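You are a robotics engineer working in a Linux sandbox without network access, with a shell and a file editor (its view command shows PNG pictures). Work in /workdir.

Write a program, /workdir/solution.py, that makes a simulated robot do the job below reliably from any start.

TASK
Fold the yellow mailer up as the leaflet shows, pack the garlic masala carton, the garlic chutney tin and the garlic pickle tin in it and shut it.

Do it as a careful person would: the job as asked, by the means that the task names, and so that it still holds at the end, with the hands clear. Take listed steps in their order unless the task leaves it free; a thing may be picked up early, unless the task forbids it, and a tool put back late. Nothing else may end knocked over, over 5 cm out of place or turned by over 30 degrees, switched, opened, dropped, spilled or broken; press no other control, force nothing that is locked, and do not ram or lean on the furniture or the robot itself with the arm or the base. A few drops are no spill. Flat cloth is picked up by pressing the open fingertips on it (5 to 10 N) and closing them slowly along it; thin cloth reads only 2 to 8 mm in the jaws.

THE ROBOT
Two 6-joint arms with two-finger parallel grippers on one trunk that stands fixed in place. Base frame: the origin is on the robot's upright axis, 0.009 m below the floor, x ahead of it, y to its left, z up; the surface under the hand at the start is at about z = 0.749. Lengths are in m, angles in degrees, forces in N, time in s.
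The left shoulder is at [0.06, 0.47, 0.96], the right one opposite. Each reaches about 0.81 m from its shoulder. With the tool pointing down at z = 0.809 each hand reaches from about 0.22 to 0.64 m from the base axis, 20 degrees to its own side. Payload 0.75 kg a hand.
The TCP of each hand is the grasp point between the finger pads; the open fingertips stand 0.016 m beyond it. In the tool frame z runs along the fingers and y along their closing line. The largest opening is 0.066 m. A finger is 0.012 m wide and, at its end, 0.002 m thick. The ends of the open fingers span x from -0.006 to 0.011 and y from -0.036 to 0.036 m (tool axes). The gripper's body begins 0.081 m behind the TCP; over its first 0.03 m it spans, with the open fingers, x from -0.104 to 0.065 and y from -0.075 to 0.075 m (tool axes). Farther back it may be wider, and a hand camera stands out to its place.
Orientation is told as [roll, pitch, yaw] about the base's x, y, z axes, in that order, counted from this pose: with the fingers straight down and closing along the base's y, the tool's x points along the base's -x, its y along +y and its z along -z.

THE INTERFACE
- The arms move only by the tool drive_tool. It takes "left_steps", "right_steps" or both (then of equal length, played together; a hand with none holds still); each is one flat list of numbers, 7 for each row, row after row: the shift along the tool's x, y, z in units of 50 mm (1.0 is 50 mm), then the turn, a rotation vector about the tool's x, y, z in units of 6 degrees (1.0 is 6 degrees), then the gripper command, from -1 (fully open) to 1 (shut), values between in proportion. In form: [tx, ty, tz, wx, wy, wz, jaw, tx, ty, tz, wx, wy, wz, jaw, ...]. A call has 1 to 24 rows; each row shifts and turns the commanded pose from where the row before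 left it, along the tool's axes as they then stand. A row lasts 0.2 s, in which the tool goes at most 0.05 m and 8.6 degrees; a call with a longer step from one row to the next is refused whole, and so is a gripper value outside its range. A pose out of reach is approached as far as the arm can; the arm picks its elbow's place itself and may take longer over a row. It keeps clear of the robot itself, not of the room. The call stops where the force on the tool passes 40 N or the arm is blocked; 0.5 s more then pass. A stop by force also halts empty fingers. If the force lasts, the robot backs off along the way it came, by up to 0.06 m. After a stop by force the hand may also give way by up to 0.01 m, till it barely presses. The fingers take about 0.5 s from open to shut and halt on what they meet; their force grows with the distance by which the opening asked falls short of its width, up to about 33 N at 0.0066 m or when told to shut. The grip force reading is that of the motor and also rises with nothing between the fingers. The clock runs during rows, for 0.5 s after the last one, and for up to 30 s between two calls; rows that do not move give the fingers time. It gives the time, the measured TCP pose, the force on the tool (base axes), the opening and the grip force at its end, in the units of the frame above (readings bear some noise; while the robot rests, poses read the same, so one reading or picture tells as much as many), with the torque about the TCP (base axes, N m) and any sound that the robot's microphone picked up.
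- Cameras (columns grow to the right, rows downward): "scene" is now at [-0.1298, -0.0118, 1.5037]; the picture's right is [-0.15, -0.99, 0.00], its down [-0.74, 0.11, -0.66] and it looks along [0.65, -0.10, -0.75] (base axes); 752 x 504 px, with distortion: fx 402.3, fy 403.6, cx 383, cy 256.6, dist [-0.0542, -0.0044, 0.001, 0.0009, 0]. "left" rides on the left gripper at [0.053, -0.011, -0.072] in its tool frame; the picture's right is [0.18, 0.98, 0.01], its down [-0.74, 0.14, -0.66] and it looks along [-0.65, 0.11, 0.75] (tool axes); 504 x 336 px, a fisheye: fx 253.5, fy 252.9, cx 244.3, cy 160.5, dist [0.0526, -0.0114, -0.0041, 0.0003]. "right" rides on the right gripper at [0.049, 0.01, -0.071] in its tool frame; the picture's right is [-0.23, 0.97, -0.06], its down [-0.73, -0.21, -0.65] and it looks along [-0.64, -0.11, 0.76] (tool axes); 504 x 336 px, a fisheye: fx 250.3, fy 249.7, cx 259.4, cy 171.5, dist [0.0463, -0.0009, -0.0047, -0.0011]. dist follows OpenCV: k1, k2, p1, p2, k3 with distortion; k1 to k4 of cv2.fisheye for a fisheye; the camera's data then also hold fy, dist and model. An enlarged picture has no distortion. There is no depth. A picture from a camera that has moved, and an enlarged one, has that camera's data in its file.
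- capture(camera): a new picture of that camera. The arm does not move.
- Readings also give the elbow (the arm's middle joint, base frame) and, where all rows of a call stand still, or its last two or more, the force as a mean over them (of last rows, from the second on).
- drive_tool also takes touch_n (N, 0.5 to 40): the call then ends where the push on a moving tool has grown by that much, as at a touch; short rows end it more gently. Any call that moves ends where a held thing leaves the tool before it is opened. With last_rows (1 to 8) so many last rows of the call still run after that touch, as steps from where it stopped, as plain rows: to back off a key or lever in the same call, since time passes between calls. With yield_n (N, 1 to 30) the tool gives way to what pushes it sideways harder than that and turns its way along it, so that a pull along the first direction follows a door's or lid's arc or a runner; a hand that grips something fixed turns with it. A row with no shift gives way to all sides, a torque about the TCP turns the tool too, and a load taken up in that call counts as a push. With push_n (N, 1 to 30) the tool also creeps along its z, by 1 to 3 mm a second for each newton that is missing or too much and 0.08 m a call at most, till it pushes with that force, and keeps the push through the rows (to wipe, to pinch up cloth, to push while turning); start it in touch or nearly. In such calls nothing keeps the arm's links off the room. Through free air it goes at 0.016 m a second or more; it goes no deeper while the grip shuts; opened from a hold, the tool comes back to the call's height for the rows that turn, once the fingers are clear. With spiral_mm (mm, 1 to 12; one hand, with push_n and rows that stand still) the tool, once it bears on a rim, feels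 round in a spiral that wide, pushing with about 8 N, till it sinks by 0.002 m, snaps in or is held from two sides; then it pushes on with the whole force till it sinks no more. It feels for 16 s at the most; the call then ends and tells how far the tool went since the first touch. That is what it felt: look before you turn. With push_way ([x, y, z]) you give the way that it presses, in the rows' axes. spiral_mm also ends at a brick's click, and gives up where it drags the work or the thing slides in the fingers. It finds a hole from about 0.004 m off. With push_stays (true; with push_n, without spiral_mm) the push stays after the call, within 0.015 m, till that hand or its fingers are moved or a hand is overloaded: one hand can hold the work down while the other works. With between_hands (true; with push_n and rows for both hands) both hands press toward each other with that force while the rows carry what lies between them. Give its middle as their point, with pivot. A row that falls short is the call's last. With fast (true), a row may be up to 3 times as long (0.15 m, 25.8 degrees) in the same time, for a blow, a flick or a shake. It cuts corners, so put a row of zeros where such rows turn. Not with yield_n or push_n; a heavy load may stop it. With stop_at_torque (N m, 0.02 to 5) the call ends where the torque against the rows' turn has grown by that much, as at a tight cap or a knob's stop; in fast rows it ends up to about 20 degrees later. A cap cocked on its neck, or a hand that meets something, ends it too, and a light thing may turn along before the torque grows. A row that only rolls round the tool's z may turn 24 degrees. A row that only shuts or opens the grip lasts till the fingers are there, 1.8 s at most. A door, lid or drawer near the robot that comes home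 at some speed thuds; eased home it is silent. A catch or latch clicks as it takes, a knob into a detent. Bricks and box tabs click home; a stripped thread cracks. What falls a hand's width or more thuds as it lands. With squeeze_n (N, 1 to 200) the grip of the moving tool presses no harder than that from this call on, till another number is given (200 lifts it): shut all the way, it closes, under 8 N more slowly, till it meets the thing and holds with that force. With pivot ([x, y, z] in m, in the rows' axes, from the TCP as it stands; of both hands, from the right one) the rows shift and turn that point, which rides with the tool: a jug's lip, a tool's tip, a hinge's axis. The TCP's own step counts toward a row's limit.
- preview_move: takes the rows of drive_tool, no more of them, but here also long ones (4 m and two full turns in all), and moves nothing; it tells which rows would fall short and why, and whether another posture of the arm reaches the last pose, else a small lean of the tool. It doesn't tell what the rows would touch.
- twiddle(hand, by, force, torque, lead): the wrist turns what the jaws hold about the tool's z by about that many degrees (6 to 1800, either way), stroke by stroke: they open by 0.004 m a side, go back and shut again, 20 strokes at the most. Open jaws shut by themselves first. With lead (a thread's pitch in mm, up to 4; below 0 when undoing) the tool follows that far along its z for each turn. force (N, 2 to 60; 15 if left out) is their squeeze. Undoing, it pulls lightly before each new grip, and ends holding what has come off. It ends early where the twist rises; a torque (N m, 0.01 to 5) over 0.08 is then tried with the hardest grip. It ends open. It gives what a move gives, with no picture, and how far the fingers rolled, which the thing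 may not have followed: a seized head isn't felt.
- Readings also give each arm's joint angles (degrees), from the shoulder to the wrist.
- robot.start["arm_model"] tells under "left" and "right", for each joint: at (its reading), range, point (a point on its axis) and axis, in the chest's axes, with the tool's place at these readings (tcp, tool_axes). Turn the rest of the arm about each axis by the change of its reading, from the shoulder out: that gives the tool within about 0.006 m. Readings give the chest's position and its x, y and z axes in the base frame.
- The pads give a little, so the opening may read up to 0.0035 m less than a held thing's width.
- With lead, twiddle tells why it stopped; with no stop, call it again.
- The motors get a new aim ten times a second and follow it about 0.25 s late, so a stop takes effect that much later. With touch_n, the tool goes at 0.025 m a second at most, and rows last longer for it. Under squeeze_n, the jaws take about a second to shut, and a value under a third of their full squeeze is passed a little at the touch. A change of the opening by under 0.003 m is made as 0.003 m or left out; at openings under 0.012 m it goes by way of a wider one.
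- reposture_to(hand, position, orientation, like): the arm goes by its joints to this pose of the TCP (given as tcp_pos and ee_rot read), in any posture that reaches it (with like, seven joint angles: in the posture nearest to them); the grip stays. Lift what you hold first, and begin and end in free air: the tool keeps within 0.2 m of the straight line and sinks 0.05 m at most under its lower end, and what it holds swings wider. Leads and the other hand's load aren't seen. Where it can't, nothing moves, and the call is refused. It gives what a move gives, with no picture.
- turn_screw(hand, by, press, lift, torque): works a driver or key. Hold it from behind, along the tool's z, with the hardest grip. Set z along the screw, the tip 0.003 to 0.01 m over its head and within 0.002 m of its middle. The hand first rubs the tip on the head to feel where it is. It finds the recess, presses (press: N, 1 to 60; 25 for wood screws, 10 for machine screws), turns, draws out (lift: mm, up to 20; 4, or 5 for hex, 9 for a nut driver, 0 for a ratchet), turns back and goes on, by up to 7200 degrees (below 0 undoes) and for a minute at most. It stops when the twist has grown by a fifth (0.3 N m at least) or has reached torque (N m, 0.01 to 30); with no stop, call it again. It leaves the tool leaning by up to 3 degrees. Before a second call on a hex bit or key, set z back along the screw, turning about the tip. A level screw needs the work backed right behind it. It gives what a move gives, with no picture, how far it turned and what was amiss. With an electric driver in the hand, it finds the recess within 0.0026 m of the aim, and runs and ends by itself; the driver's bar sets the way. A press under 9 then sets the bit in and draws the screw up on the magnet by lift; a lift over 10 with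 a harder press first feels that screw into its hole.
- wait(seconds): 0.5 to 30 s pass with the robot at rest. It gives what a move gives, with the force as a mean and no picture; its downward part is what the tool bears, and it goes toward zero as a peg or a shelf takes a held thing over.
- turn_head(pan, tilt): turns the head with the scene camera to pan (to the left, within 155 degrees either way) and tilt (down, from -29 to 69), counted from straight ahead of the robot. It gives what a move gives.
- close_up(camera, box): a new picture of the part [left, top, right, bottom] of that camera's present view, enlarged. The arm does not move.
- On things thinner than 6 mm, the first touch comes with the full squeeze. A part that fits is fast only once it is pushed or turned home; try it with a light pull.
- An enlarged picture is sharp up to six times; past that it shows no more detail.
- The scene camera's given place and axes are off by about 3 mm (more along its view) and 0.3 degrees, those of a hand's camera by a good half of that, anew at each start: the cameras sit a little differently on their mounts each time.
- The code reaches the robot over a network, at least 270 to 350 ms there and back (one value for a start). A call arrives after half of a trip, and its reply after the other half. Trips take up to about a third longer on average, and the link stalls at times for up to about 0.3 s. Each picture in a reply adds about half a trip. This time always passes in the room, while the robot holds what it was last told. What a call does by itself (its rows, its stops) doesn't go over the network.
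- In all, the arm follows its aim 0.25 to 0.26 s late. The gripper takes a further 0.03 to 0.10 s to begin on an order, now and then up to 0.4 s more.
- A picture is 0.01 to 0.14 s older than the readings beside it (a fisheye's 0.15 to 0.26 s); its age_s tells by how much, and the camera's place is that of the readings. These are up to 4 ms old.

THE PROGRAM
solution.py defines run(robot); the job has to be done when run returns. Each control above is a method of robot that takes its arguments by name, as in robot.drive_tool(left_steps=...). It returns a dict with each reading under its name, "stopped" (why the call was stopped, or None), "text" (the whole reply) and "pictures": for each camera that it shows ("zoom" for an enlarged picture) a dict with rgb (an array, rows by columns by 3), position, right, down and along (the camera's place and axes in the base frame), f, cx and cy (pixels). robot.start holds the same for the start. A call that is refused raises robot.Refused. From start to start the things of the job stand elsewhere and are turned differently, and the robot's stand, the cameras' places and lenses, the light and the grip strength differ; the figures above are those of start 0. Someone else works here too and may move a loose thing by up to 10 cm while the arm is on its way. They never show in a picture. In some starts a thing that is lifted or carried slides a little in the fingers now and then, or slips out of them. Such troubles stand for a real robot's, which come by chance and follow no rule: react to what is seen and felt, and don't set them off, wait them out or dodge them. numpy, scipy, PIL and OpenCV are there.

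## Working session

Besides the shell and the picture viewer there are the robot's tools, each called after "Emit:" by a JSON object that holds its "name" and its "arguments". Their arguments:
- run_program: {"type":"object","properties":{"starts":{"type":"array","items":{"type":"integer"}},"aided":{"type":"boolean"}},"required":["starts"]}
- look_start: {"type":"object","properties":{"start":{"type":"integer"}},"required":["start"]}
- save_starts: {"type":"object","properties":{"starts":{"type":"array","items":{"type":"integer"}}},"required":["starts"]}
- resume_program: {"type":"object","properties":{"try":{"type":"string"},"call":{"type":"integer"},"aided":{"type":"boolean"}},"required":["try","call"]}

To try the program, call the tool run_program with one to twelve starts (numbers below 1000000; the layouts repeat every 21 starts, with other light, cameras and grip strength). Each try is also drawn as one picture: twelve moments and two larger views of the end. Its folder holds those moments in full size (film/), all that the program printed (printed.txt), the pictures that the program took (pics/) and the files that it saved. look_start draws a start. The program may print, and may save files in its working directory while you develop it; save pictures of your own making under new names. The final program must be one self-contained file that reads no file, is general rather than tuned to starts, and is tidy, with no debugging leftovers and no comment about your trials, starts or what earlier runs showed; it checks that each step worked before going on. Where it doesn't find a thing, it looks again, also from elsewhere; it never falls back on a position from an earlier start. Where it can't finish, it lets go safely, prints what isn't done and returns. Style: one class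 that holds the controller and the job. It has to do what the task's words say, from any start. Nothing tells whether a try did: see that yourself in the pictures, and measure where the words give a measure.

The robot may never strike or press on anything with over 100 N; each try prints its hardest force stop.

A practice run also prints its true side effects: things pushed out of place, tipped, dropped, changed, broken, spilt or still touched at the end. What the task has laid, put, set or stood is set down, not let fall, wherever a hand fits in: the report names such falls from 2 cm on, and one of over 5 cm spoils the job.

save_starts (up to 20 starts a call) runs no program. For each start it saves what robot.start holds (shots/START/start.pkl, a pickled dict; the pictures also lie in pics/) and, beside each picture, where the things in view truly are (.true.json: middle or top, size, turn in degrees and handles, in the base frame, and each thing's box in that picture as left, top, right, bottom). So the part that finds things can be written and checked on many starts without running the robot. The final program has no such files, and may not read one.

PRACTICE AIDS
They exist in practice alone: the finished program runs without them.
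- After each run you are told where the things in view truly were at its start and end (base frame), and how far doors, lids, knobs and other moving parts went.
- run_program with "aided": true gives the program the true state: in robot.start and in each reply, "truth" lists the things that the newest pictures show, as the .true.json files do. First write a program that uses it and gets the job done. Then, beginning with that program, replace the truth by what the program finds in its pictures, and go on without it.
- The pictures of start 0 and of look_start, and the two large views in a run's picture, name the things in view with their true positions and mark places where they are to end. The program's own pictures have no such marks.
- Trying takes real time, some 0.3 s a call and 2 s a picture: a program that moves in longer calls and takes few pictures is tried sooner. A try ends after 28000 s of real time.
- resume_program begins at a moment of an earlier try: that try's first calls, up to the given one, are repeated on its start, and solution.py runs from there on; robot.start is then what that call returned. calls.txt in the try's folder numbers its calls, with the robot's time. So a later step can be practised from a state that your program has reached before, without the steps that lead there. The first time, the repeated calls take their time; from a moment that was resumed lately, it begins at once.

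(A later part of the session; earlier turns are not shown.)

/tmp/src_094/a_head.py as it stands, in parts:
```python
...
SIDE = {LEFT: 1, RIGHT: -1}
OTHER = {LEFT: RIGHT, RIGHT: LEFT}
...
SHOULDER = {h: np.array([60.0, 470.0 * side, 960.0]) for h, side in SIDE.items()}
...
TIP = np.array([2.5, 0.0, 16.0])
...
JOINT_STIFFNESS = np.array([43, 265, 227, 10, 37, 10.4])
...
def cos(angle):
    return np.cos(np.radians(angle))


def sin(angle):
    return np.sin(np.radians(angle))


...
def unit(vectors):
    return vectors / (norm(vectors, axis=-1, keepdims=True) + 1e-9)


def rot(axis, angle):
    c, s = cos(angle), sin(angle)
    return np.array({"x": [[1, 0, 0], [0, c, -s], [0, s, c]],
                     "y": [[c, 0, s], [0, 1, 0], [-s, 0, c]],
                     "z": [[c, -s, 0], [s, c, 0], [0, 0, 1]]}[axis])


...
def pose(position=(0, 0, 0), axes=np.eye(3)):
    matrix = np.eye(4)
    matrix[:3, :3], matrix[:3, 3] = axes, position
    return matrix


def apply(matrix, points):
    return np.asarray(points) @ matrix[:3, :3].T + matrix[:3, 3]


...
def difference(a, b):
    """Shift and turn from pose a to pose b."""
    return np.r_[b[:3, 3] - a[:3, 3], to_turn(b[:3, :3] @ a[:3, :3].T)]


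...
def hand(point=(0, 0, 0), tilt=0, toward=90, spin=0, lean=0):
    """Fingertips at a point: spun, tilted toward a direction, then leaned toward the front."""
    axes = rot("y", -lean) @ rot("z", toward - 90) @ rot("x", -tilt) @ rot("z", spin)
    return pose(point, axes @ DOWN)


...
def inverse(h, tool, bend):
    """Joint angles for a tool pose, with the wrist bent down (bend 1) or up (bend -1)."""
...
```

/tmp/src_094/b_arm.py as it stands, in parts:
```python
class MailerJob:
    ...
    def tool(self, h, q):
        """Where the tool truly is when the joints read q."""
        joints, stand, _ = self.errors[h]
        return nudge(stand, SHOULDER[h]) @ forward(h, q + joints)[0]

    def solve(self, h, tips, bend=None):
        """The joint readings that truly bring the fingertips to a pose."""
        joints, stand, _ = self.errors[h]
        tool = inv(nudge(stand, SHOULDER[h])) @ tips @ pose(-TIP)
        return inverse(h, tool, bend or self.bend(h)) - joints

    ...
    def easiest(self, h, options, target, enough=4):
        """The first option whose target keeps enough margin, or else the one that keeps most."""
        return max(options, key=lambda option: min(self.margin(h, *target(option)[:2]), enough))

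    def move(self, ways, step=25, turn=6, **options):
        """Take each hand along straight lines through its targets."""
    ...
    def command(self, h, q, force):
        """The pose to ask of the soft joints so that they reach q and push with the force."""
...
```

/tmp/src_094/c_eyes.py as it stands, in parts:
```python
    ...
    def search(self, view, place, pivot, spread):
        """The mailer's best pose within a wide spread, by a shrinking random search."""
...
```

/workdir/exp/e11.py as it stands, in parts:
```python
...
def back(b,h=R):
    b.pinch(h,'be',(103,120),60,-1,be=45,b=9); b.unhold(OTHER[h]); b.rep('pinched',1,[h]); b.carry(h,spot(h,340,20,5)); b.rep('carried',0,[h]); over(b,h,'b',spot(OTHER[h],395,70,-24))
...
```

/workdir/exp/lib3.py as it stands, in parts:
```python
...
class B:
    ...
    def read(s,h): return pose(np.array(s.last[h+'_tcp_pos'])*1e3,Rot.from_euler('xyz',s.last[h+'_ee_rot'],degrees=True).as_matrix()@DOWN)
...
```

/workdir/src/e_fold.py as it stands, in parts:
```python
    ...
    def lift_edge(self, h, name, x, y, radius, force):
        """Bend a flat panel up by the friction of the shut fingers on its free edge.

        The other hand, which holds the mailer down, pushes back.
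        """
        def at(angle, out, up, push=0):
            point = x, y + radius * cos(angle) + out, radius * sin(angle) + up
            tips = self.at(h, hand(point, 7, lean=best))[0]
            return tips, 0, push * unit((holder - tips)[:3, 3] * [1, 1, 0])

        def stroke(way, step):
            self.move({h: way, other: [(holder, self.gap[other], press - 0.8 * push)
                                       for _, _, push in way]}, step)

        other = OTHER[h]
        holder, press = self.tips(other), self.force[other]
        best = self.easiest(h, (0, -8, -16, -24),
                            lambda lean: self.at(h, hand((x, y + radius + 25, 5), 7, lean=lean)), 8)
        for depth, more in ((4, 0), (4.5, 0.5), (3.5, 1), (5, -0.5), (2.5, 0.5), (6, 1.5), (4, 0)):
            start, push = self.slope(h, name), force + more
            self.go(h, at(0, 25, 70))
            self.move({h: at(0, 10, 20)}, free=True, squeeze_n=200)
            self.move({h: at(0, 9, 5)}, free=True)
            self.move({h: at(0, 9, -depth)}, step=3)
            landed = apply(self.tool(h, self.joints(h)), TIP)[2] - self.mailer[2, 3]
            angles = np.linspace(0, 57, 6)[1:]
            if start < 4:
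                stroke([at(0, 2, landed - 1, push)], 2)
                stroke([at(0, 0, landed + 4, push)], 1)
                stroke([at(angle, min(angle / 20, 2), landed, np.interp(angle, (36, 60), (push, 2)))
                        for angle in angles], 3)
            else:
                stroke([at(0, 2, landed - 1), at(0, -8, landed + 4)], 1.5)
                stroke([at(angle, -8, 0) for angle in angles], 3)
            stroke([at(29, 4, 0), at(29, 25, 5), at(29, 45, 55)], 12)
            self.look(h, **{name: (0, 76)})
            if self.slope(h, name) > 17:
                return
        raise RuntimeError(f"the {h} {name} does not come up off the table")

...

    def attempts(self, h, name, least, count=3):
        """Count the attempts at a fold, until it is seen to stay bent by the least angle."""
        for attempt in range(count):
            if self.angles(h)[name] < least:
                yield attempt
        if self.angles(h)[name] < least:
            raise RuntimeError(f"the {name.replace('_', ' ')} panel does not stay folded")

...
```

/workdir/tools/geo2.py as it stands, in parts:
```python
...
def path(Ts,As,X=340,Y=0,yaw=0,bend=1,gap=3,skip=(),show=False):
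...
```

```bash
cd /workdir && cat tools/drystate.py; cat tools/debug.py | head -150; ls runs/096_start1022
```

```text
"""drystate.py glob mark code : dry run from recorded states"""
import sys,glob; sys.path.insert(0,'/workdir/tools'); import dry; from dry import *
dry.CARD=True; dry.HANDS=35; dry.ROOM=12
for f in sorted(glob.glob(f'/workdir/runs/{sys.argv[1]}/state_{sys.argv[2]}.pkl')):
    d=Dry(0); st=pickle.load(open(f,'rb')); st.pop('reply'); d.__dict__.update(st); d.true={}; exec(sys.argv[3]); G={}
    for k,v in d.W.items(): G.setdefault(k.split(' ')[0],[]).append(' '.join(k.split(' ')[1:])+f' {v}')
    print(f.split('/')[-2],d.mailer[:2,3],' | '.join(k+' '+','.join(v) for k,v in G.items()),flush=True)


# ======================= debug layer =======================
import pickle, time, traceback, sys, zlib, base64
np.set_printoptions(precision=1, suppress=True, linewidth=220)
TN={'back wall':'back','front wall':'front','lid':'lid','tuck flap':'flap','back ear':'back_ear','front ear':'front_ear','lid wing':'wing','outer wall':'outer','wall top':'top','inner wall':'inner'}
SH=['_','b','f','l','k','Lw','Rw','Lbe','Rbe','Lfe','Rfe','Lo','Ro','Lt','Rt','Li','Ri']
LOG=open('log.txt','w',buffering=1)
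class Counted:
    def __init__(s,r,n): s.r=r; s.n=n; s.start=r.start; s.Refused=r.Refused; s.last=r.start; s.t=0
    def __getattr__(s,k):
        def f(**kw):
            s.last=o=getattr(s.r,k)(**kw); s.n+=1; s.t=o.get('clock',s.t)
            if o.get('stopped') or o.get('heard') or any(w in o['text'] for w in('out of reach','held thing')):
                print(f'{s.n}   !!',where(),o.get('stopped'),o.get('heard'),*[l[:200] for l in o['text'].split('\n') if 'out of reach' in l],file=LOG)
            return o
        return f
def where():
    f=sys._getframe(1); o=[]
    while f:
        if f.f_code.co_qualname.startswith('MailerJob.') and f.f_code.co_name not in('run','move','play','send','swing','zoom','picture'): o.append(f'{f.f_code.co_name}:{f.f_lineno-f.f_code.co_firstlineno}')
        f=f.f_back
    return '.'.join(o[::-1])
def truth_of(T):
    F=np.full(len(PARTS),np.nan); M=None; G={}
    for t in T or []:
        n=t['name']
        if n=='yellow mailer': M=np.r_[np.array(t['centre'])*1e3,(t['yaw']+270)%360-180,t.get('tilt',0)]
        elif n.startswith('garlic'): G[n[7:]]=np.r_[np.array(t['centre'])*1e3,t['yaw'],t.get('tilt',0)]
        elif n.startswith('yellow mailer') and 'now' in t: F[part(TN[n[14:].replace('left ','').replace('right ','')],-1 if 'right' in n else 1)]=t['now']
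    return M,F,G
class Debug(MailerJob):
    def log(s,*a): print(s.robot.n,f'{s.robot.t:.0f}s',*a,file=LOG)
    def state(s):
        d={k:v for k,v in s.__dict__.items() if k not in('robot','map','points','outward','owner','cut')}; d['n']=s.robot.n
        d['reply']={k:v for k,v in s.reply.items() if k not in('pictures','arm_model','truth')}
        if s.scene: d['scene']={k:v for k,v in s.scene.items() if k not in('rgb','yellow')}
        return d
    def picture(s,camera,box=None):
        v=super().picture(camera,box)
        with open('views.pkl','ab') as f: pickle.dump(dict(state=s.state(),cam=camera if box is None else 'zoom',where=where(),view={k:x for k,x in v.items() if k not in('rgb','yellow')},truth=s.robot.last.get('truth')),f)
        return v
    def align(s,*a):
        o=super().align(*a); s.met=o[2]; return o
    def versus(s):
        M,F,G=truth_of(s.robot.last.get('truth')); est=np.r_[s.mailer[:3,3],heading(s.mailer)]
        return f'M{est}'+(f' err{est-M[:4]}'+(f' TILT{M[4]}' if M[4]>1 else '') if M is not None else '')+' '+' '.join(f'{n}{a:.0f}'+('' if np.isnan(b) or abs(a-b)<1.5 else f'({b:.0f}{"!!"*int(abs(a-b)>6)})') for n,a,b in zip(SH,s.folds,F) if abs(a)>2.5 or abs(b)>2.5)
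    def look(s,h=LEFT,*c,height=0,**u):
        s.args=(h,height,u)
        try: o=super().look(h,*c,height=height,**u)
        except RuntimeError:
            s.log('LOOK FAILED',where(),f'met{s.met:.2f}',s.versus())
            if not CHEAT or height: raise
            o=True
        else: s.log('look',where(),o,f'met{s.met:.2f}',s.versus())
        if CHEAT:
            M,F,G=truth_of(s.robot.last.get('truth')); bad=abs(s.folds-F)>6; s.folds[bad]=F[bad]
            if M is not None and norm(M[:2]-s.mailer[:2,3])>18: s.mailer=pose([*M[:2],s.mailer[2,3]],rot('z',M[3])); s.log('CHEAT pose')
        return o
    def spot(s,name,*a):
        o=super().spot(name,*a); G=truth_of(s.robot.last.get('truth'))[2].get(name)
        s.log('spot',where(),name,o and np.r_[s.goods[name][:2,3],heading(s.goods[name])].round(),'true',G); return o
    def sighting(s,h,*a):
        o=super().sighting(h,*a); s.log('sight',h,f'met{s.met:.2f}',o and difference(s.camera(h,o['joints'],np.eye(4)),o['tool'])); return o
    def calibrate(s,h): super().calibrate(h); s.log('errors',h,s.errors[h].ravel())
    def pinch(s,h,name,*a,**k):
        o=super().pinch(h,name,*a,**k); s.log('pinch',h,name,o,f'{s.width(h):.1f}'); return o
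    def anchor(s,h):
        d=lambda: difference(forward(h,s.want[h])[0],s.reading(h)); a=d()
        try: super().anchor(h)
        except s.robot.Refused as e: s.log('ANCHOR REFUSED',where(),a,e); raise
        if '.go:' not in where() and 'calibrate' not in where(): s.log('ANCHOR',where(),h,a,d())
    def play(s,plan,**k):
        w=where()
        if not any(t in w for t in TRACE): return super().play(plan,**k)
        n=999 if '.go:' in w or 'home' in w else SPLIT
        for i in range(0,len(plan),n):
            super().play(plan[i:i+n],**(k if i+n>=len(plan) else {a:b for a,b in k.items() if a not in('still','free')}))
            if SNAP: s.zoom(50)
            M,F,G=truth_of(s.robot.last.get('truth'))
            s.log('   >',w,*[f'{h[0]} w{s.width(h):.1f} off{(apply(s.tool(h,s.joints(h)),TIP)-s.tips(h)[:3,3])@s.mailer[:3,:3]} F{norm(s.reply[h+"_ft_force"]):.0f}' for h in plan[0]],f'TRUE{M} '+' '.join(f'{n}{b:.1f}' for n,b in zip(SH[:7] if s.done>12 else SH,F) if abs(b)>2.5) if SNAP else '')
    def survey(s):
        if STATE:
            s.__dict__.update(pickle.loads(zlib.decompress(base64.b64decode(STATE)))); s.robot.n=s.n; s.scene['yellow']=np.zeros((504,752))
            if not s.__dict__.get('raw'): s.adrift=set(); s.raw=1; s.droop={h:d-[0,.55,.3,0,0,0] for h,d in s.droop.items()}
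        else:
            s.done=0; s.raw=1; s.order=None; super().survey(); s.log('table',heading(s.table),s.table[:3,3],'leaflet',s.leaflet is not None and (s.leaflet[:2,3],heading(s.leaflet))); s.mark()
    def shove(s):
        if not SHOVE or s.on_wall: return
        seed=int(abs(sum(s.robot.start['left_joint angles']))*10); r=np.random.default_rng(seed+s.done)
        if s.done not in np.random.default_rng(seed).choice(SHOVE,3,replace=False): return
        old=s.mailer; a=r.uniform(0,360); d=np.r_[50*cos(a),85*sin(a),0,0,0,r.uniform(-15,15)]; new=nudge(d,old[:3,3])@old; new[0,3]=np.clip(new[0,3],300,410); new[1,3]=np.clip(new[1,3],-100,100)
        s.log('SHOVE',d); s.home(LEFT,RIGHT); s.relocate(new); s.home(LEFT,RIGHT); s.mailer=old; s.log('SHOVED')
    def mark(s): pickle.dump(s.state(),open(f'state_{s.done}.pkl','wb')); s.log('MARK',s.done)
    def steps(s):
        s.order=s.order or [(n,f.__name__,*a) for n,f,*a in super().steps()]
        def do(n,f,*a): s.log('STEP',n); getattr(s,f)(*a); s.done+=1; s.shove(); s.mark()
        return [(str(k+1),do,*st) for k,st in enumerate(s.order) if s.done<=k<UNTIL]
def run(robot):
    try: Debug(Counted(robot,0)).run()
    except Exception: traceback.print_exc(file=LOG); print(traceback.format_exc()[-500:])
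calls.txt
film
film.png
log.txt
pics
printed.txt
solution.py
state_0.pkl
state_1.pkl
state_2.pkl
state_3.pkl
views.pkl
```

```bash
cd /workdir && export OMP_NUM_THREADS=1 && sed -n 1,200p tools/dry.py | cut -c1-220 | head -70; sed -n 140,230p src/a_head.py
```

```text
"""dry.py starts [step filter]: dry run of the job on saved layouts, with clearance checks."""
import sys,pickle,inspect,time
exec(compile(''.join(open(f'/workdir/src/{n}.py').read() for n in('a_head','b_arm','c_eyes','d_goods','e_fold')),'job','exec'))
np.set_printoptions(precision=0,suppress=True,linewidth=200)
LAY=pickle.load(open('/workdir/tools/layouts.pkl','rb'))
def box(x,y,z,d=16): return np.array(np.meshgrid(*[np.linspace(a,b,int((b-a)/d)+2) for a,b in(x,y,z)])).reshape(3,-1).T
BODY=dict(rail=np.vstack([box((-22,26),(-45,45),(-105,-74)),box((-14,16),(-75,75),(-105,-74))]),cam=box((40,62),(-20,20),(-83,-61)),d405=box((-108,-60),(-23,23),(-130,-88)),motor=box((-32,32),(-32,32),(-225,-110),32))
def fingers(g): return np.array([[x,s*(g/2+y),16-d] for d in np.linspace(22,72,5) for x in(-3-d*.38,8+d*.24) for y in(d*.09,min(1.5+d*.46,28)) for s in(1,-1)])
POLY=[]
for n,sd in PARTS:
    p=np.array(PANELS[n][3],float)*[1,sd]
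    if PANELS[n][2]!=90: p=np.vstack([p,p*[1,-1]])
    p=cv2.convexHull(np.float32(p))[:,0]; e=np.roll(p,-1,0)-p; m=unit(e[:,::-1]*[1,-1]); m*=np.sign(((p-p.mean(0))*m).sum(1))[:,None]; POLY.append((m,(p*m).sum(1)))
def layout(i):
    if i<100: return LAY[i]
    r=np.random.default_rng(i); R=rot('z',np.clip(r.normal(3,16),-35,35)); z=r.uniform(732,752)
    while True:
        M=pose(R@[r.uniform(235,400),r.uniform(-150,120),z],R@rot('z',np.clip(r.normal(0,13),-28,28)))
        if M[0,3]>230 and abs(M[1,3])<150 and abs(heading(M))<40: break
    sq=pose(M[:3,3],R); d=MailerJob.__new__(MailerJob); d.build_blank(); b=apply(inv(sq)@M,d.points); u=R.T@M[:3,3]
    o=dict(mailer=M,table=sq@pose((b[:,0].min(),0,0)),leaflet=pose(R@[max(620,u[0]+r.uniform(335,400)),u[1]+r.uniform(-80,80),z],R),goods={})
    for n,(p,sz) in LAY[int(r.integers(20))]['goods'].items():
        while True:
            g=R@[r.uniform(u[0]-90,640),r.uniform(-480,480),z-1.5]; x,y,_=apply(inv(M),g); far=min(norm((g-SHOULDER[h])[:2]) for h in SIDE)
            if g[0]>205 and 185<far<695 and abs(y)>(275 if abs(x)<105 else 190) and all(norm(g-v[0][:3,3])>82 for v in o['goods'].values()) and apply(inv(o['leaflet']),g)[0]<-60: break
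        o['goods'][n]=pose(g,rot('z',r.uniform(0,180))),sz
    return o
class Dry(MailerJob):
    t=0; W={}; mid=None; Refused=KeyError
    def __init__(s,i):
        s.start=pickle.load(open(f'/workdir/shots/{i%20}/start.pkl','rb')); s.live=False; super().__init__(s); s.live=True; s.L=layout(i); s.true=dict(s.L['goods']); s.held={}; s.W={}
    def joints(s,h): return s.want[h] if s.live else super().joints(h)
    def width(s,h): return s.true[s.held[h][0]][1][0] if h in s.held else s.gap[h] or 8.5
    def has_card(s,h): return True
    def reposture_to(s,**k): s.t+=3; return s.reply
    def wait(s,t): s.t+=t
    def picture(s,*a): s.t+=1
    def send(s,rows,still,o):
        n=max(map(len,rows.values()))+still; s.t+=n*.2+np.ceil(n/24); s.clicks+=2; return True
    def find_blank(s): s.__dict__.update({k:v for k,v in s.L.items() if k!='goods'})
    def find_table(s): pass
    def find_leaflet(s):
        if s.leaflet is None or abs(heading(s.leaflet))>40: s.leaflet=pose(s.mailer[:3,3],s.table[:3,:3])@pose([370,0,0])
    def sighting(s,*a): s.t+=2; return 1
    def fit_errors(s,h,S): s.W['~'+h[0]]=len(S)
    def spot(s,n,*a): s.goods[n]=s.true[n][0]; s.cur=n; return True
    def look(s,h=LEFT,*c,height=0,**u):
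        s.t+=2
        if inspect.stack(0)[1].function=='lift_edge': s.expect(h,**{k:29 for k in u})
        return True
    def scan(s,*a): pass
    def align(s,v,p,f,*a): return p,f,1,0
    def rake(s,h,n):
        p=s.true[n][0]; s.true[n]=(pose(-70*unit((p[:3,3]-SHOULDER[h])*[1,1,0]))@p,s.true[n][1]); s.W['RAKE '+n]=0; super().rake(h,n)
    def put_down(s,h):
        n,G=s.held.pop(h); p=s.tips(h)@G; p[2,3]=s.true[n][0][2,3]; s.true[n]=(p,s.true[n][1]); s.gap[h]=s.true[n][1][0]; super().put_down(h)
        if s.folds[1]==0: pass
    def turn(s,h,mailer=None,hold=0,**g):
        f=s.folds.copy()
        for k,v in g.items(): f[part(k,SIDE[h])]=v
        s.mid=(s.mailer if mailer is None else mailer,f); super().turn(h,mailer,hold,**g); s.mid=None
    def play(s,plan,**o):
        if o.get('squeeze_n')==12: h=list(plan[0])[0]; s.held[h]=s.cur,inv(s.tips(h))@s.true[s.cur][0]
        st=[f.function for f in inspect.stack(0) if f.filename=='job' and f.function not in('move','swing','run')]; tag='.'.join(st[::-1][:3])
        def w(k,v,lim):
            if v<lim: s.W[tag+' '+k]=min(s.W.get(tag+' '+k,1e9),round(float(v)))
        for i,row in enumerate(plan):
            f=(i+1)/len(plan); M,F=(blend(s.mailer,s.mid[0],f),s.folds+(s.mid[1]-s.folds)*f) if s.mid else (s.mailer,s.folds); P={}; B=inv(s.shape(M,F)[0]) if CARD else []
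            for h in SIDE:
                q,g=row[h][:2] if h in row else (s.want[h],s.gap[h]); g=s.width(h) if h in s.held else g; T=s.tool(h,q); parts={k:apply(T,p) for k,p in {**BODY,'fing':fingers(g)}.items()}; P[h]=p=np.vstack(list(parts.val
def steps_between(a, b, step, turn):
    change = difference(a, b)
    return max(norm(change[:3]) / step, norm(change[3:]) / turn, 0.1)


def hand(point=(0, 0, 0), tilt=0, toward=90, spin=0, lean=0):
    """Fingertips at a point: spun, tilted toward a direction, then leaned toward the front."""
    axes = rot("y", -lean) @ rot("z", toward - 90) @ rot("x", -tilt) @ rot("z", spin)
    return pose(point, axes @ DOWN)


def forward(h, q):
    """The tool's pose and the elbow's place at these joint angles."""
    axes = rot("z", -SIDE[h] * q[0]) @ rot("y", q[1])
    elbow = SHOULDER[h] + axes @ UPPER_ARM
    axes = axes @ rot("y", q[2])
    wrist = elbow + axes[:, 2] * FOREARM
    axes = axes @ rot("z", -SIDE[h] * q[3]) @ rot("y", q[4]) @ rot("z", -SIDE[h] * q[5])
    return pose(wrist + axes[:, 2] * WRIST, axes), elbow


def inverse(h, tool, bend):
    """Joint angles for a tool pose, with the wrist bent down (bend 1) or up (bend -1)."""
    x, y, z = tool[:3, 3] - tool[:3, 2] * WRIST - SHOULDER[h]
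    far, slope, upper = norm([x, y, z]), bearing(z, np.hypot(x, y)), norm(UPPER_ARM)

    def corner(a, b):
        return np.degrees(np.arccos(np.clip((a * a + far * far - b * b) / (2 * a * far), -1, 1)))

    shoulder = slope - corner(upper, FOREARM) - bearing(UPPER_ARM[2], UPPER_ARM[0])
    forearm = slope + corner(FOREARM, upper)
    rest = bend * (rot("z", bearing(x, y)) @ rot("y", forearm)).T @ tool[:3, :3]
    return np.array([-SIDE[h] * bearing(x, y), shoulder, forearm - shoulder,
                     -SIDE[h] * bearing(rest[0, 2], rest[1, 2]),
                     bend * np.degrees(np.arccos(np.clip(bend * rest[2, 2], -1, 1))),
                     -SIDE[h] * bearing(-rest[2, 0], rest[2, 1])])


def crease(name, side, angle):
    """The motion of a panel against its parent."""
    _, distance, direction, _ = PANELS[name]
    along = rot("z", direction * side)
    axes = along @ rot("y", -angle) @ along.T
    return pose(distance * (along[:, 0] - axes @ along[:, 0]), axes)


def frame(name, angles):
    """The motion of a left or middle panel from its place in the flat blank."""
    if name == "base":
        return np.eye(4)
    return frame(PANELS[name][0], angles) @ crease(name, 1, angles.get(name, 0))


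def part(name, side):
    return PARTS.index((name, side if PANELS[name][2] == 90 else 1))


def project(view, points):
    seen = apply(inv(view["pose"]), points)
    flat = seen[..., :2] / np.maximum(seen[..., 2:], 1)
    if "dist" in view:
        radius = norm(flat, axis=-1, keepdims=True) + 1e-9
        if view["model"] == "fisheye":
            angle = np.arctan(radius)
            flat *= angle / radius * np.polyval([*view["dist"][::-1], 1], angle ** 2)
        else:
            flat *= np.polyval([*view["dist"][1::-1], 1], np.minimum(radius ** 2, 2.5))
    return flat * [view["f"], view.get("fy", view["f"])] + [view["cx"], view["cy"]]


def sample(image, pixels):
    return map_coordinates(image, [pixels[..., 1], pixels[..., 0]], order=1, cval=np.nan)


def find_edges(image, pixels, normals, reach):
    """How far along each normal the picture darkens most, and by what share it does."""
    offsets = np.linspace(-reach, reach, 41)
    line = pixels[:, None] + normals[:, None] * offsets[:, None]
    light, dark = sample(image, line - normals[:, None]), sample(image, line + normals[:, None])
    drop = np.nan_to_num(light - dark)
    best = np.arange(len(pixels)), (drop * (1 - 0.3 * (offsets / reach) ** 2)).argmax(1)
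    return offsets[best[1]], drop[best] / (np.nan_to_num(light[best]) + 0.5)
```

```bash
cd /workdir && export OMP_NUM_THREADS=1 && cat > tools/jam.py <<'E'
"""quasi-static model of the first strokes of lift_edge"""
import sys,glob; sys.path.insert(0,'/workdir/tools'); import dry; from dry import *
class Sim(Dry):
    mu=1.0; edge=2; table_z=0; fs=1; on=False
    def joints(s,h): return s.q.copy() if s.on and h==s.h else super().joints(h)
    def play(s,plan,**o):
        h=s.h
        for row in plan:
            if h not in row: continue
            q,gap,force=row[h]; c=inverse(h,s.command(h,q,force),1); s.want[h],s.gap[h],s.force[h]=q,gap,force
            if not s.on: continue
            for cc in np.linspace(s.c,c,3)[1:]: s.settle(cc)
            s.c=c
    def tip(s,q): return apply(inv(s.mailer)@s.tool(s.h,q),TIP)*[1,SIDE[s.h],1]
    def settle(s,c):
        q0=s.q; p0=s.tip(q0); J=np.array([(s.tip(q0+d)-p0)/.01 for d in np.eye(6)*.01])  # mm/deg
        G=np.degrees(np.degrees(J)/1e3/JOINT_STIFFNESS[:,None])  # deg per N
        load=0.2+0.5*sin(q0[1]+11)+0.25*sin(q0[1]+q0[2]); F=np.array([0.15,load,0.37,0.22,0.2,0.18])*s.fs
        c=c+np.array([0,load+0.17,0.25,0,0.15,0])+s.droop[s.h]; C=J.T@G; r=0.5/np.linalg.eigvalsh(C)[-1]
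        for _ in range(1500):
            q=c+s.f+G@(s.lam+s.lam2); s.f=np.clip(s.f-0.7*(q-q0),-F,F); q=c+s.f+G@(s.lam+s.lam2); d=(q-q0)@J; p=p0+d
            N=max(0,s.lam[2]-0.5/C[2,2]*(p[2]-s.table_z)); T=s.lam[:2]-r*d[:2]; T*=min(1,s.mu*N/(np.hypot(*T)+1e-9)); s.lam=np.array([T[0],T[1],N])
            if p0[2]-s.table_z<3:
                N=max(0,s.lam2[1]-r*(p[1]-s.y-s.edge)); T=s.lam2[::2]-r*d[::2]; T*=min(1,s.mu*N/(np.hypot(*T)+1e-9)); T[1]=np.clip(T[1],-1,99); s.lam2=np.array([T[0],N,T[1]])
        s.q=q; s.p=p
        if s.arr is None and p[1]-s.y-s.edge<0.05: s.arr=p[2]-s.table_z
        T0=s.tool(s.h,q); W=np.array([difference(T0,s.tool(s.h,q+d))/.01 for d in np.eye(6)*.01]); W[:,:3]=np.degrees(W[:,:3])/1e3
        s.read=norm(np.linalg.solve(W,np.radians(c-q)*JOINT_STIFFNESS)[:3]); s.peak=max(s.peak,s.read)
def trial(f,kind,variant,**kw):
    s=Sim(0); st=pickle.load(open(f,'rb')); st.pop('reply'); s.__dict__.update(st); s.__dict__.update(kw); s.true={}
    h=s.h=s.order[1 if kind!='front' else 2][2]; other=OTHER[h]; a=-1 if kind=='front' else 1
    x,y,radius,force=(0,165,63,3.5) if kind=='inner' else (88*a,95,56,4); s.y=y+radius
    holder=s.at(other,hand({'back':(90,90,0),'front':(-10,153,0),'inner':(-10,36,0)}[kind]))[0]
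    s.want[h]=s.solve(h,s.at(h,hand((x,y+radius,50),7))[0],1)
    best=s.easiest(h,(0,-8,-16,-24),lambda lean:s.at(h,hand((x,y+radius+25,5),7,lean=lean)),8)
    def at(angle,out,up,push=0):
        tips=s.at(h,hand((x,y+radius*cos(angle)+out,radius*sin(angle)+up),kw.get('tilt',7),lean=best))[0]
        return tips,0,push*unit((holder-tips)[:3,3]*[1,1,0])
    s.move({h:at(0,10,20)}); s.move({h:at(0,9,8)})
    s.q=s.want[h].copy(); s.c=inverse(h,s.command(h,s.q,np.zeros(3)),1); s.f=np.zeros(6); s.lam=np.zeros(3); s.lam2=np.zeros(3); s.on=True; s.arr=None; s.peak=0
    s.move({h:at(0,9,-4)},step=3); l=s.p[2]; r0=s.read; s.peak=0
    out=variant(s,h,at,l,force)
    return f'land{r0:.0f} peak{s.peak:.0f} stuck{out:.1f} arr{-9 if s.arr is None else s.arr:.1f}',norm((s.tips(h)[:3,3]-SHOULDER[h])[:2]),best
def base(s,h,at,l,p):
    s.move({h:at(0,2,l-1,p)},2); o=s.p[1]-s.y-2; s.move({h:at(0,0,l+4,p)},1); return o
if __name__=='__main__':
    for f in sys.argv[1:]:
        for mu in (.7,1,1.4,2): print(f,mu,trial(f'/workdir/runs/{f}/state_1.pkl','back',base,mu=mu),flush=True)
E
time python tools/jam.py 096_start1022 096_start97 094_start1029 094_start1048
```

```text
096_start1022 0.7 ('land26 peak26 stuck0.0 arr0.0', np.float64(347.8273412655456), -8)
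096_start1022 1 ('land26 peak27 stuck-0.0 arr0.0', np.float64(347.8273412655456), -8)
096_start1022 1.4 ('land26 peak27 stuck7.0 arr1.1', np.float64(347.8273412655456), -8)
096_start1022 2 ('land26 peak27 stuck7.0 arr1.2', np.float64(347.8273412655456), -8)
096_start97 0.7 ('land27 peak26 stuck0.0 arr0.0', np.float64(335.6943073066616), -8)
096_start97 1 ('land27 peak26 stuck-0.0 arr0.0', np.float64(335.6943073066616), -8)
096_start97 1.4 ('land27 peak26 stuck7.0 arr1.0', np.float64(335.6943073066616), -8)
096_start97 2 ('land27 peak26 stuck7.0 arr1.1', np.float64(335.6943073066616), -8)
094_start1029 0.7 ('land17 peak22 stuck-0.0 arr0.0', np.float64(414.2407324241617), 0)
094_start1029 1 ('land17 peak23 stuck0.0 arr0.0', np.float64(414.2407324241617), 0)
094_start1029 1.4 ('land17 peak23 stuck-0.0 arr0.0', np.float64(414.2407324241617), 0)
094_start1029 2 ('land17 peak23 stuck7.0 arr1.0', np.float64(414.2407324241617), 0)
094_start1048 0.7 ('land24 peak24 stuck-0.0 arr0.0', np.float64(457.4839356882599), 0)
094_start1048 1 ('land24 peak24 stuck0.0 arr-0.0', np.float64(457.4839356882599), 0)
094_start1048 1.4 ('land24 peak25 stuck-0.0 arr0.0', np.float64(457.4839356882599), 0)
094_start1048 2 ('land24 peak26 stuck7.1 arr1.0', np.float64(457.4839356882599), 0)
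real	0m13.881s
user	0m13.616s
sys	0m0.116s
```

```bash
cd /workdir && export OMP_NUM_THREADS=1 && cat > /tmp/j2.py <<'E'
import sys; sys.path.insert(0,'/workdir/tools'); from jam import *
def var(out,dz):
    def f(s,h,at,l,p):
        s.move({h:at(0,out,l+dz,p)},2); o=s.p[1]-s.y-2; s.peak=s.read; s.move({h:at(0,0,l+4,p)},1); return o
    return f
f=sys.argv[1]
for out,dz in ((2,-1),(2,0),(2,1),(4,-1),(4,0),(6,-1)):
    print(f,out,dz,*[trial(f'/workdir/runs/{f}/state_1.pkl','back',var(out,dz),mu=1.5,edge=e,fs=fs)[0][7:]+' |' for e,fs in((2,1),(-1,1),(2,.6),(2,1.4))],flush=True)
E
(python /tmp/j2.py 096_start1022 > /tmp/o1 & python /tmp/j2.py 094_start1048 > /tmp/o2; wait); cat /tmp/o1 /tmp/o2
```

```text
096_start1022 2 -1 peak27 stuck7.0 arr1.1 | peak27 stuck7.0 arr1.7 | peak23 stuck6.4 arr0.8 | peak21 stuck-0.0 arr0.1 |
096_start1022 2 0 peak16 stuck0.0 arr1.1 | peak15 stuck-3.0 arr2.3 | peak11 stuck0.0 arr0.3 | peak20 stuck-0.0 arr1.8 |
096_start1022 2 1 peak11 stuck-0.0 arr1.8 | peak10 stuck-5.9 arr2.9 | peak9 stuck-0.0 arr1.4 | peak12 stuck-1.5 arr2.4 |
096_start1022 4 -1 peak15 stuck0.0 arr1.3 | peak13 stuck-3.0 arr2.4 | peak10 stuck0.0 arr0.8 | peak18 stuck0.0 arr1.9 |
096_start1022 4 0 peak10 stuck0.0 arr1.9 | peak10 stuck-3.0 arr2.9 | peak8 stuck0.0 arr1.4 | peak12 stuck0.0 arr2.3 |
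096_start1022 6 -1 peak10 stuck0.0 arr1.8 | peak10 stuck-3.0 arr2.7 | peak8 stuck0.0 arr1.3 | peak11 stuck-0.0 arr2.1 |
094_start1048 2 -1 peak22 stuck-0.0 arr0.0 | peak20 stuck-3.0 arr0.0 | peak21 stuck7.2 arr0.7 | peak28 stuck0.0 arr0.5 |
094_start1048 2 0 peak21 stuck0.0 arr0.0 | peak19 stuck-3.0 arr0.2 | peak20 stuck7.2 arr0.1 | peak28 stuck0.0 arr0.4 |
094_start1048 2 1 peak20 stuck0.0 arr0.5 | peak20 stuck-3.0 arr1.1 | peak13 stuck-0.0 arr0.0 | peak27 stuck0.0 arr1.0 |
094_start1048 4 -1 peak20 stuck0.0 arr0.0 | peak19 stuck-3.0 arr0.1 | peak20 stuck7.2 arr0.4 | peak27 stuck0.0 arr0.6 |
094_start1048 4 0 peak16 stuck0.0 arr0.8 | peak15 stuck-3.0 arr1.5 | peak10 stuck0.0 arr0.5 | peak21 stuck-0.0 arr1.5 |
094_start1048 6 -1 peak11 stuck0.0 arr1.2 | peak10 stuck-3.0 arr1.8 | peak7 stuck0.0 arr0.8 | peak14 stuck0.0 arr1.2 |
```

```bash
cd /workdir && export OMP_NUM_THREADS=1 && cat > /tmp/j3.py <<'E'
import sys,re; sys.path.insert(0,'/workdir/tools'); from jam import *
rows=[]
for f in sorted(glob.glob('/workdir/runs/0[6-9]*/state_1.pkl')):
    st=pickle.load(open(f,'rb')); L=open(f.replace('state_1.pkl','log.txt')).read().split('\n'); step=None; seen={}
    for l in L:
        if ' STEP ' in l: step=l.split('STEP ')[1]
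        if 'lift_edge' in l and ' look ' in l:
            m=np.array(re.search(r'M\[([^\]]*)\]',l)[1].split(),float); seen.setdefault(step,[m,0,0])[1]+=1
            if seen[step][0] is None: seen[step][0]=m
        if 'lift_edge' in l and '!!' in l and 'stopped' in l: seen.setdefault(step,[None,0,0])[2]+=1
    for step,(m,n,stops) in seen.items():
        if m is None: continue
        kind='back' if 'back' in step else 'front' if 'front' in step else 'inner'; h=[o[2] for o in st['order'] if o[0]==step][0]
        M=pose(m[:3],rot('z',m[3])); sg=np.array([1,SIDE[h],1])
        p=apply(M,np.array({'back':(88,151,0),'front':(-88,151,0),'inner':(0,228,0)}[kind])*sg); hp=apply(M,np.array({'back':(90,-90,0),'front':(-10,-153,0),'inner':(-10,-36,0)}[kind])*sg)
        r=(p-SHOULDER[h])[:2]; rows.append((kind,400*unit((hp-p)[:2])@r/(r@r),norm(r),n,stops,f.split('/')[-2],h[0]))
for kind in('back','front','inner'):
    R=sorted([r for r in rows if r[0]==kind],key=lambda r:-r[1]); print(kind,len(R),'range',round(R[-1][1],2),round(R[0][1],2),'attempts',np.bincount([r[3] for r in R]))
    if kind=='back': print(*[f'{r[1]:.2f}/{r[2]:.0f}/n{r[3]}/s{r[4]}/{r[5]}{r[6]}' for r in R[:30]],sep='\n')
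E
python /tmp/j3.py
```

```text
back 72 range 0.43 1.16 attempts [ 0 59  8  2  1  0  1  1]
1.16/335/n2/s0/096_start97l
1.16/336/n1/s0/061_start34l
1.16/335/n4/s1/094_start97l
1.16/343/n3/s0/083_start77l
1.16/334/n7/s1/095_start97l
1.15/345/n3/s1/094_start1022l
1.14/347/n2/s0/085_start98l
1.11/351/n2/s0/095_start1022l
1.11/353/n2/s2/096_start1022l
1.10/357/n6/s1/061_start35l
1.06/375/n1/s0/061_start32l
1.06/374/n1/s0/083_start74l
1.00/380/n1/s0/093_start101l
1.00/379/n2/s0/083_start80l
0.99/382/n1/s0/094_start1025l
0.99/384/n2/s0/068_start38l
0.94/397/n1/s0/069_start50l
0.93/399/n1/s0/083_start71l
0.93/402/n1/s0/060_start29l
0.91/365/n1/s0/083_start79l
0.90/354/n1/s0/075_start68r
0.90/355/n1/s0/061_start26r
0.90/367/n1/s0/068_start37l
0.90/357/n1/s0/085_start89r
0.89/356/n1/s0/069_start47r
0.87/349/n2/s0/083_start72l
0.86/355/n1/s0/069_start51l
0.85/430/n1/s0/068_start39l
0.85/360/n2/s0/060_start30l
0.82/443/n1/s0/083_start81l
front 70 range 0.35 0.66 attempts [ 0 37 24  7  1  1]
inner 130 range 0.54 0.82 attempts [  0 124   4   1   1]
```

```bash
cd /workdir && python - <<'E'
p='src/e_fold.py'
s=open(p).read()
def sub(a,b):
    global s
    assert s.count(a)==1,a
    s=s.replace(a,b)
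sub("""        The other hand, which holds the mailer down, pushes back.
""","""        The other hand, which holds the mailer down, pushes back. Fingers that slide straight
        outward near the shoulder must not press on the table, or they wedge.
""")
sub("""        for depth, more in ((4, 0),""","""        reach = (at(0, 0, 0)[0][:3, 3] - SHOULDER[h]) * [1, 1, 0]
        dip = 0 if norm(reach) < at(0, 0, 0, 375)[2] @ unit(reach) else 1
        for depth, more in ((4, 0),""")
sub("at(0, 2, landed - 1, push)","at(0, 2, landed - dip, push)")
sub("at(0, 2, landed - 1),","at(0, 2, landed - dip),")
open(p,'w').write(s)
E
python tools/build.py trace=lift_edge until=2
```

```text
(no output)
```

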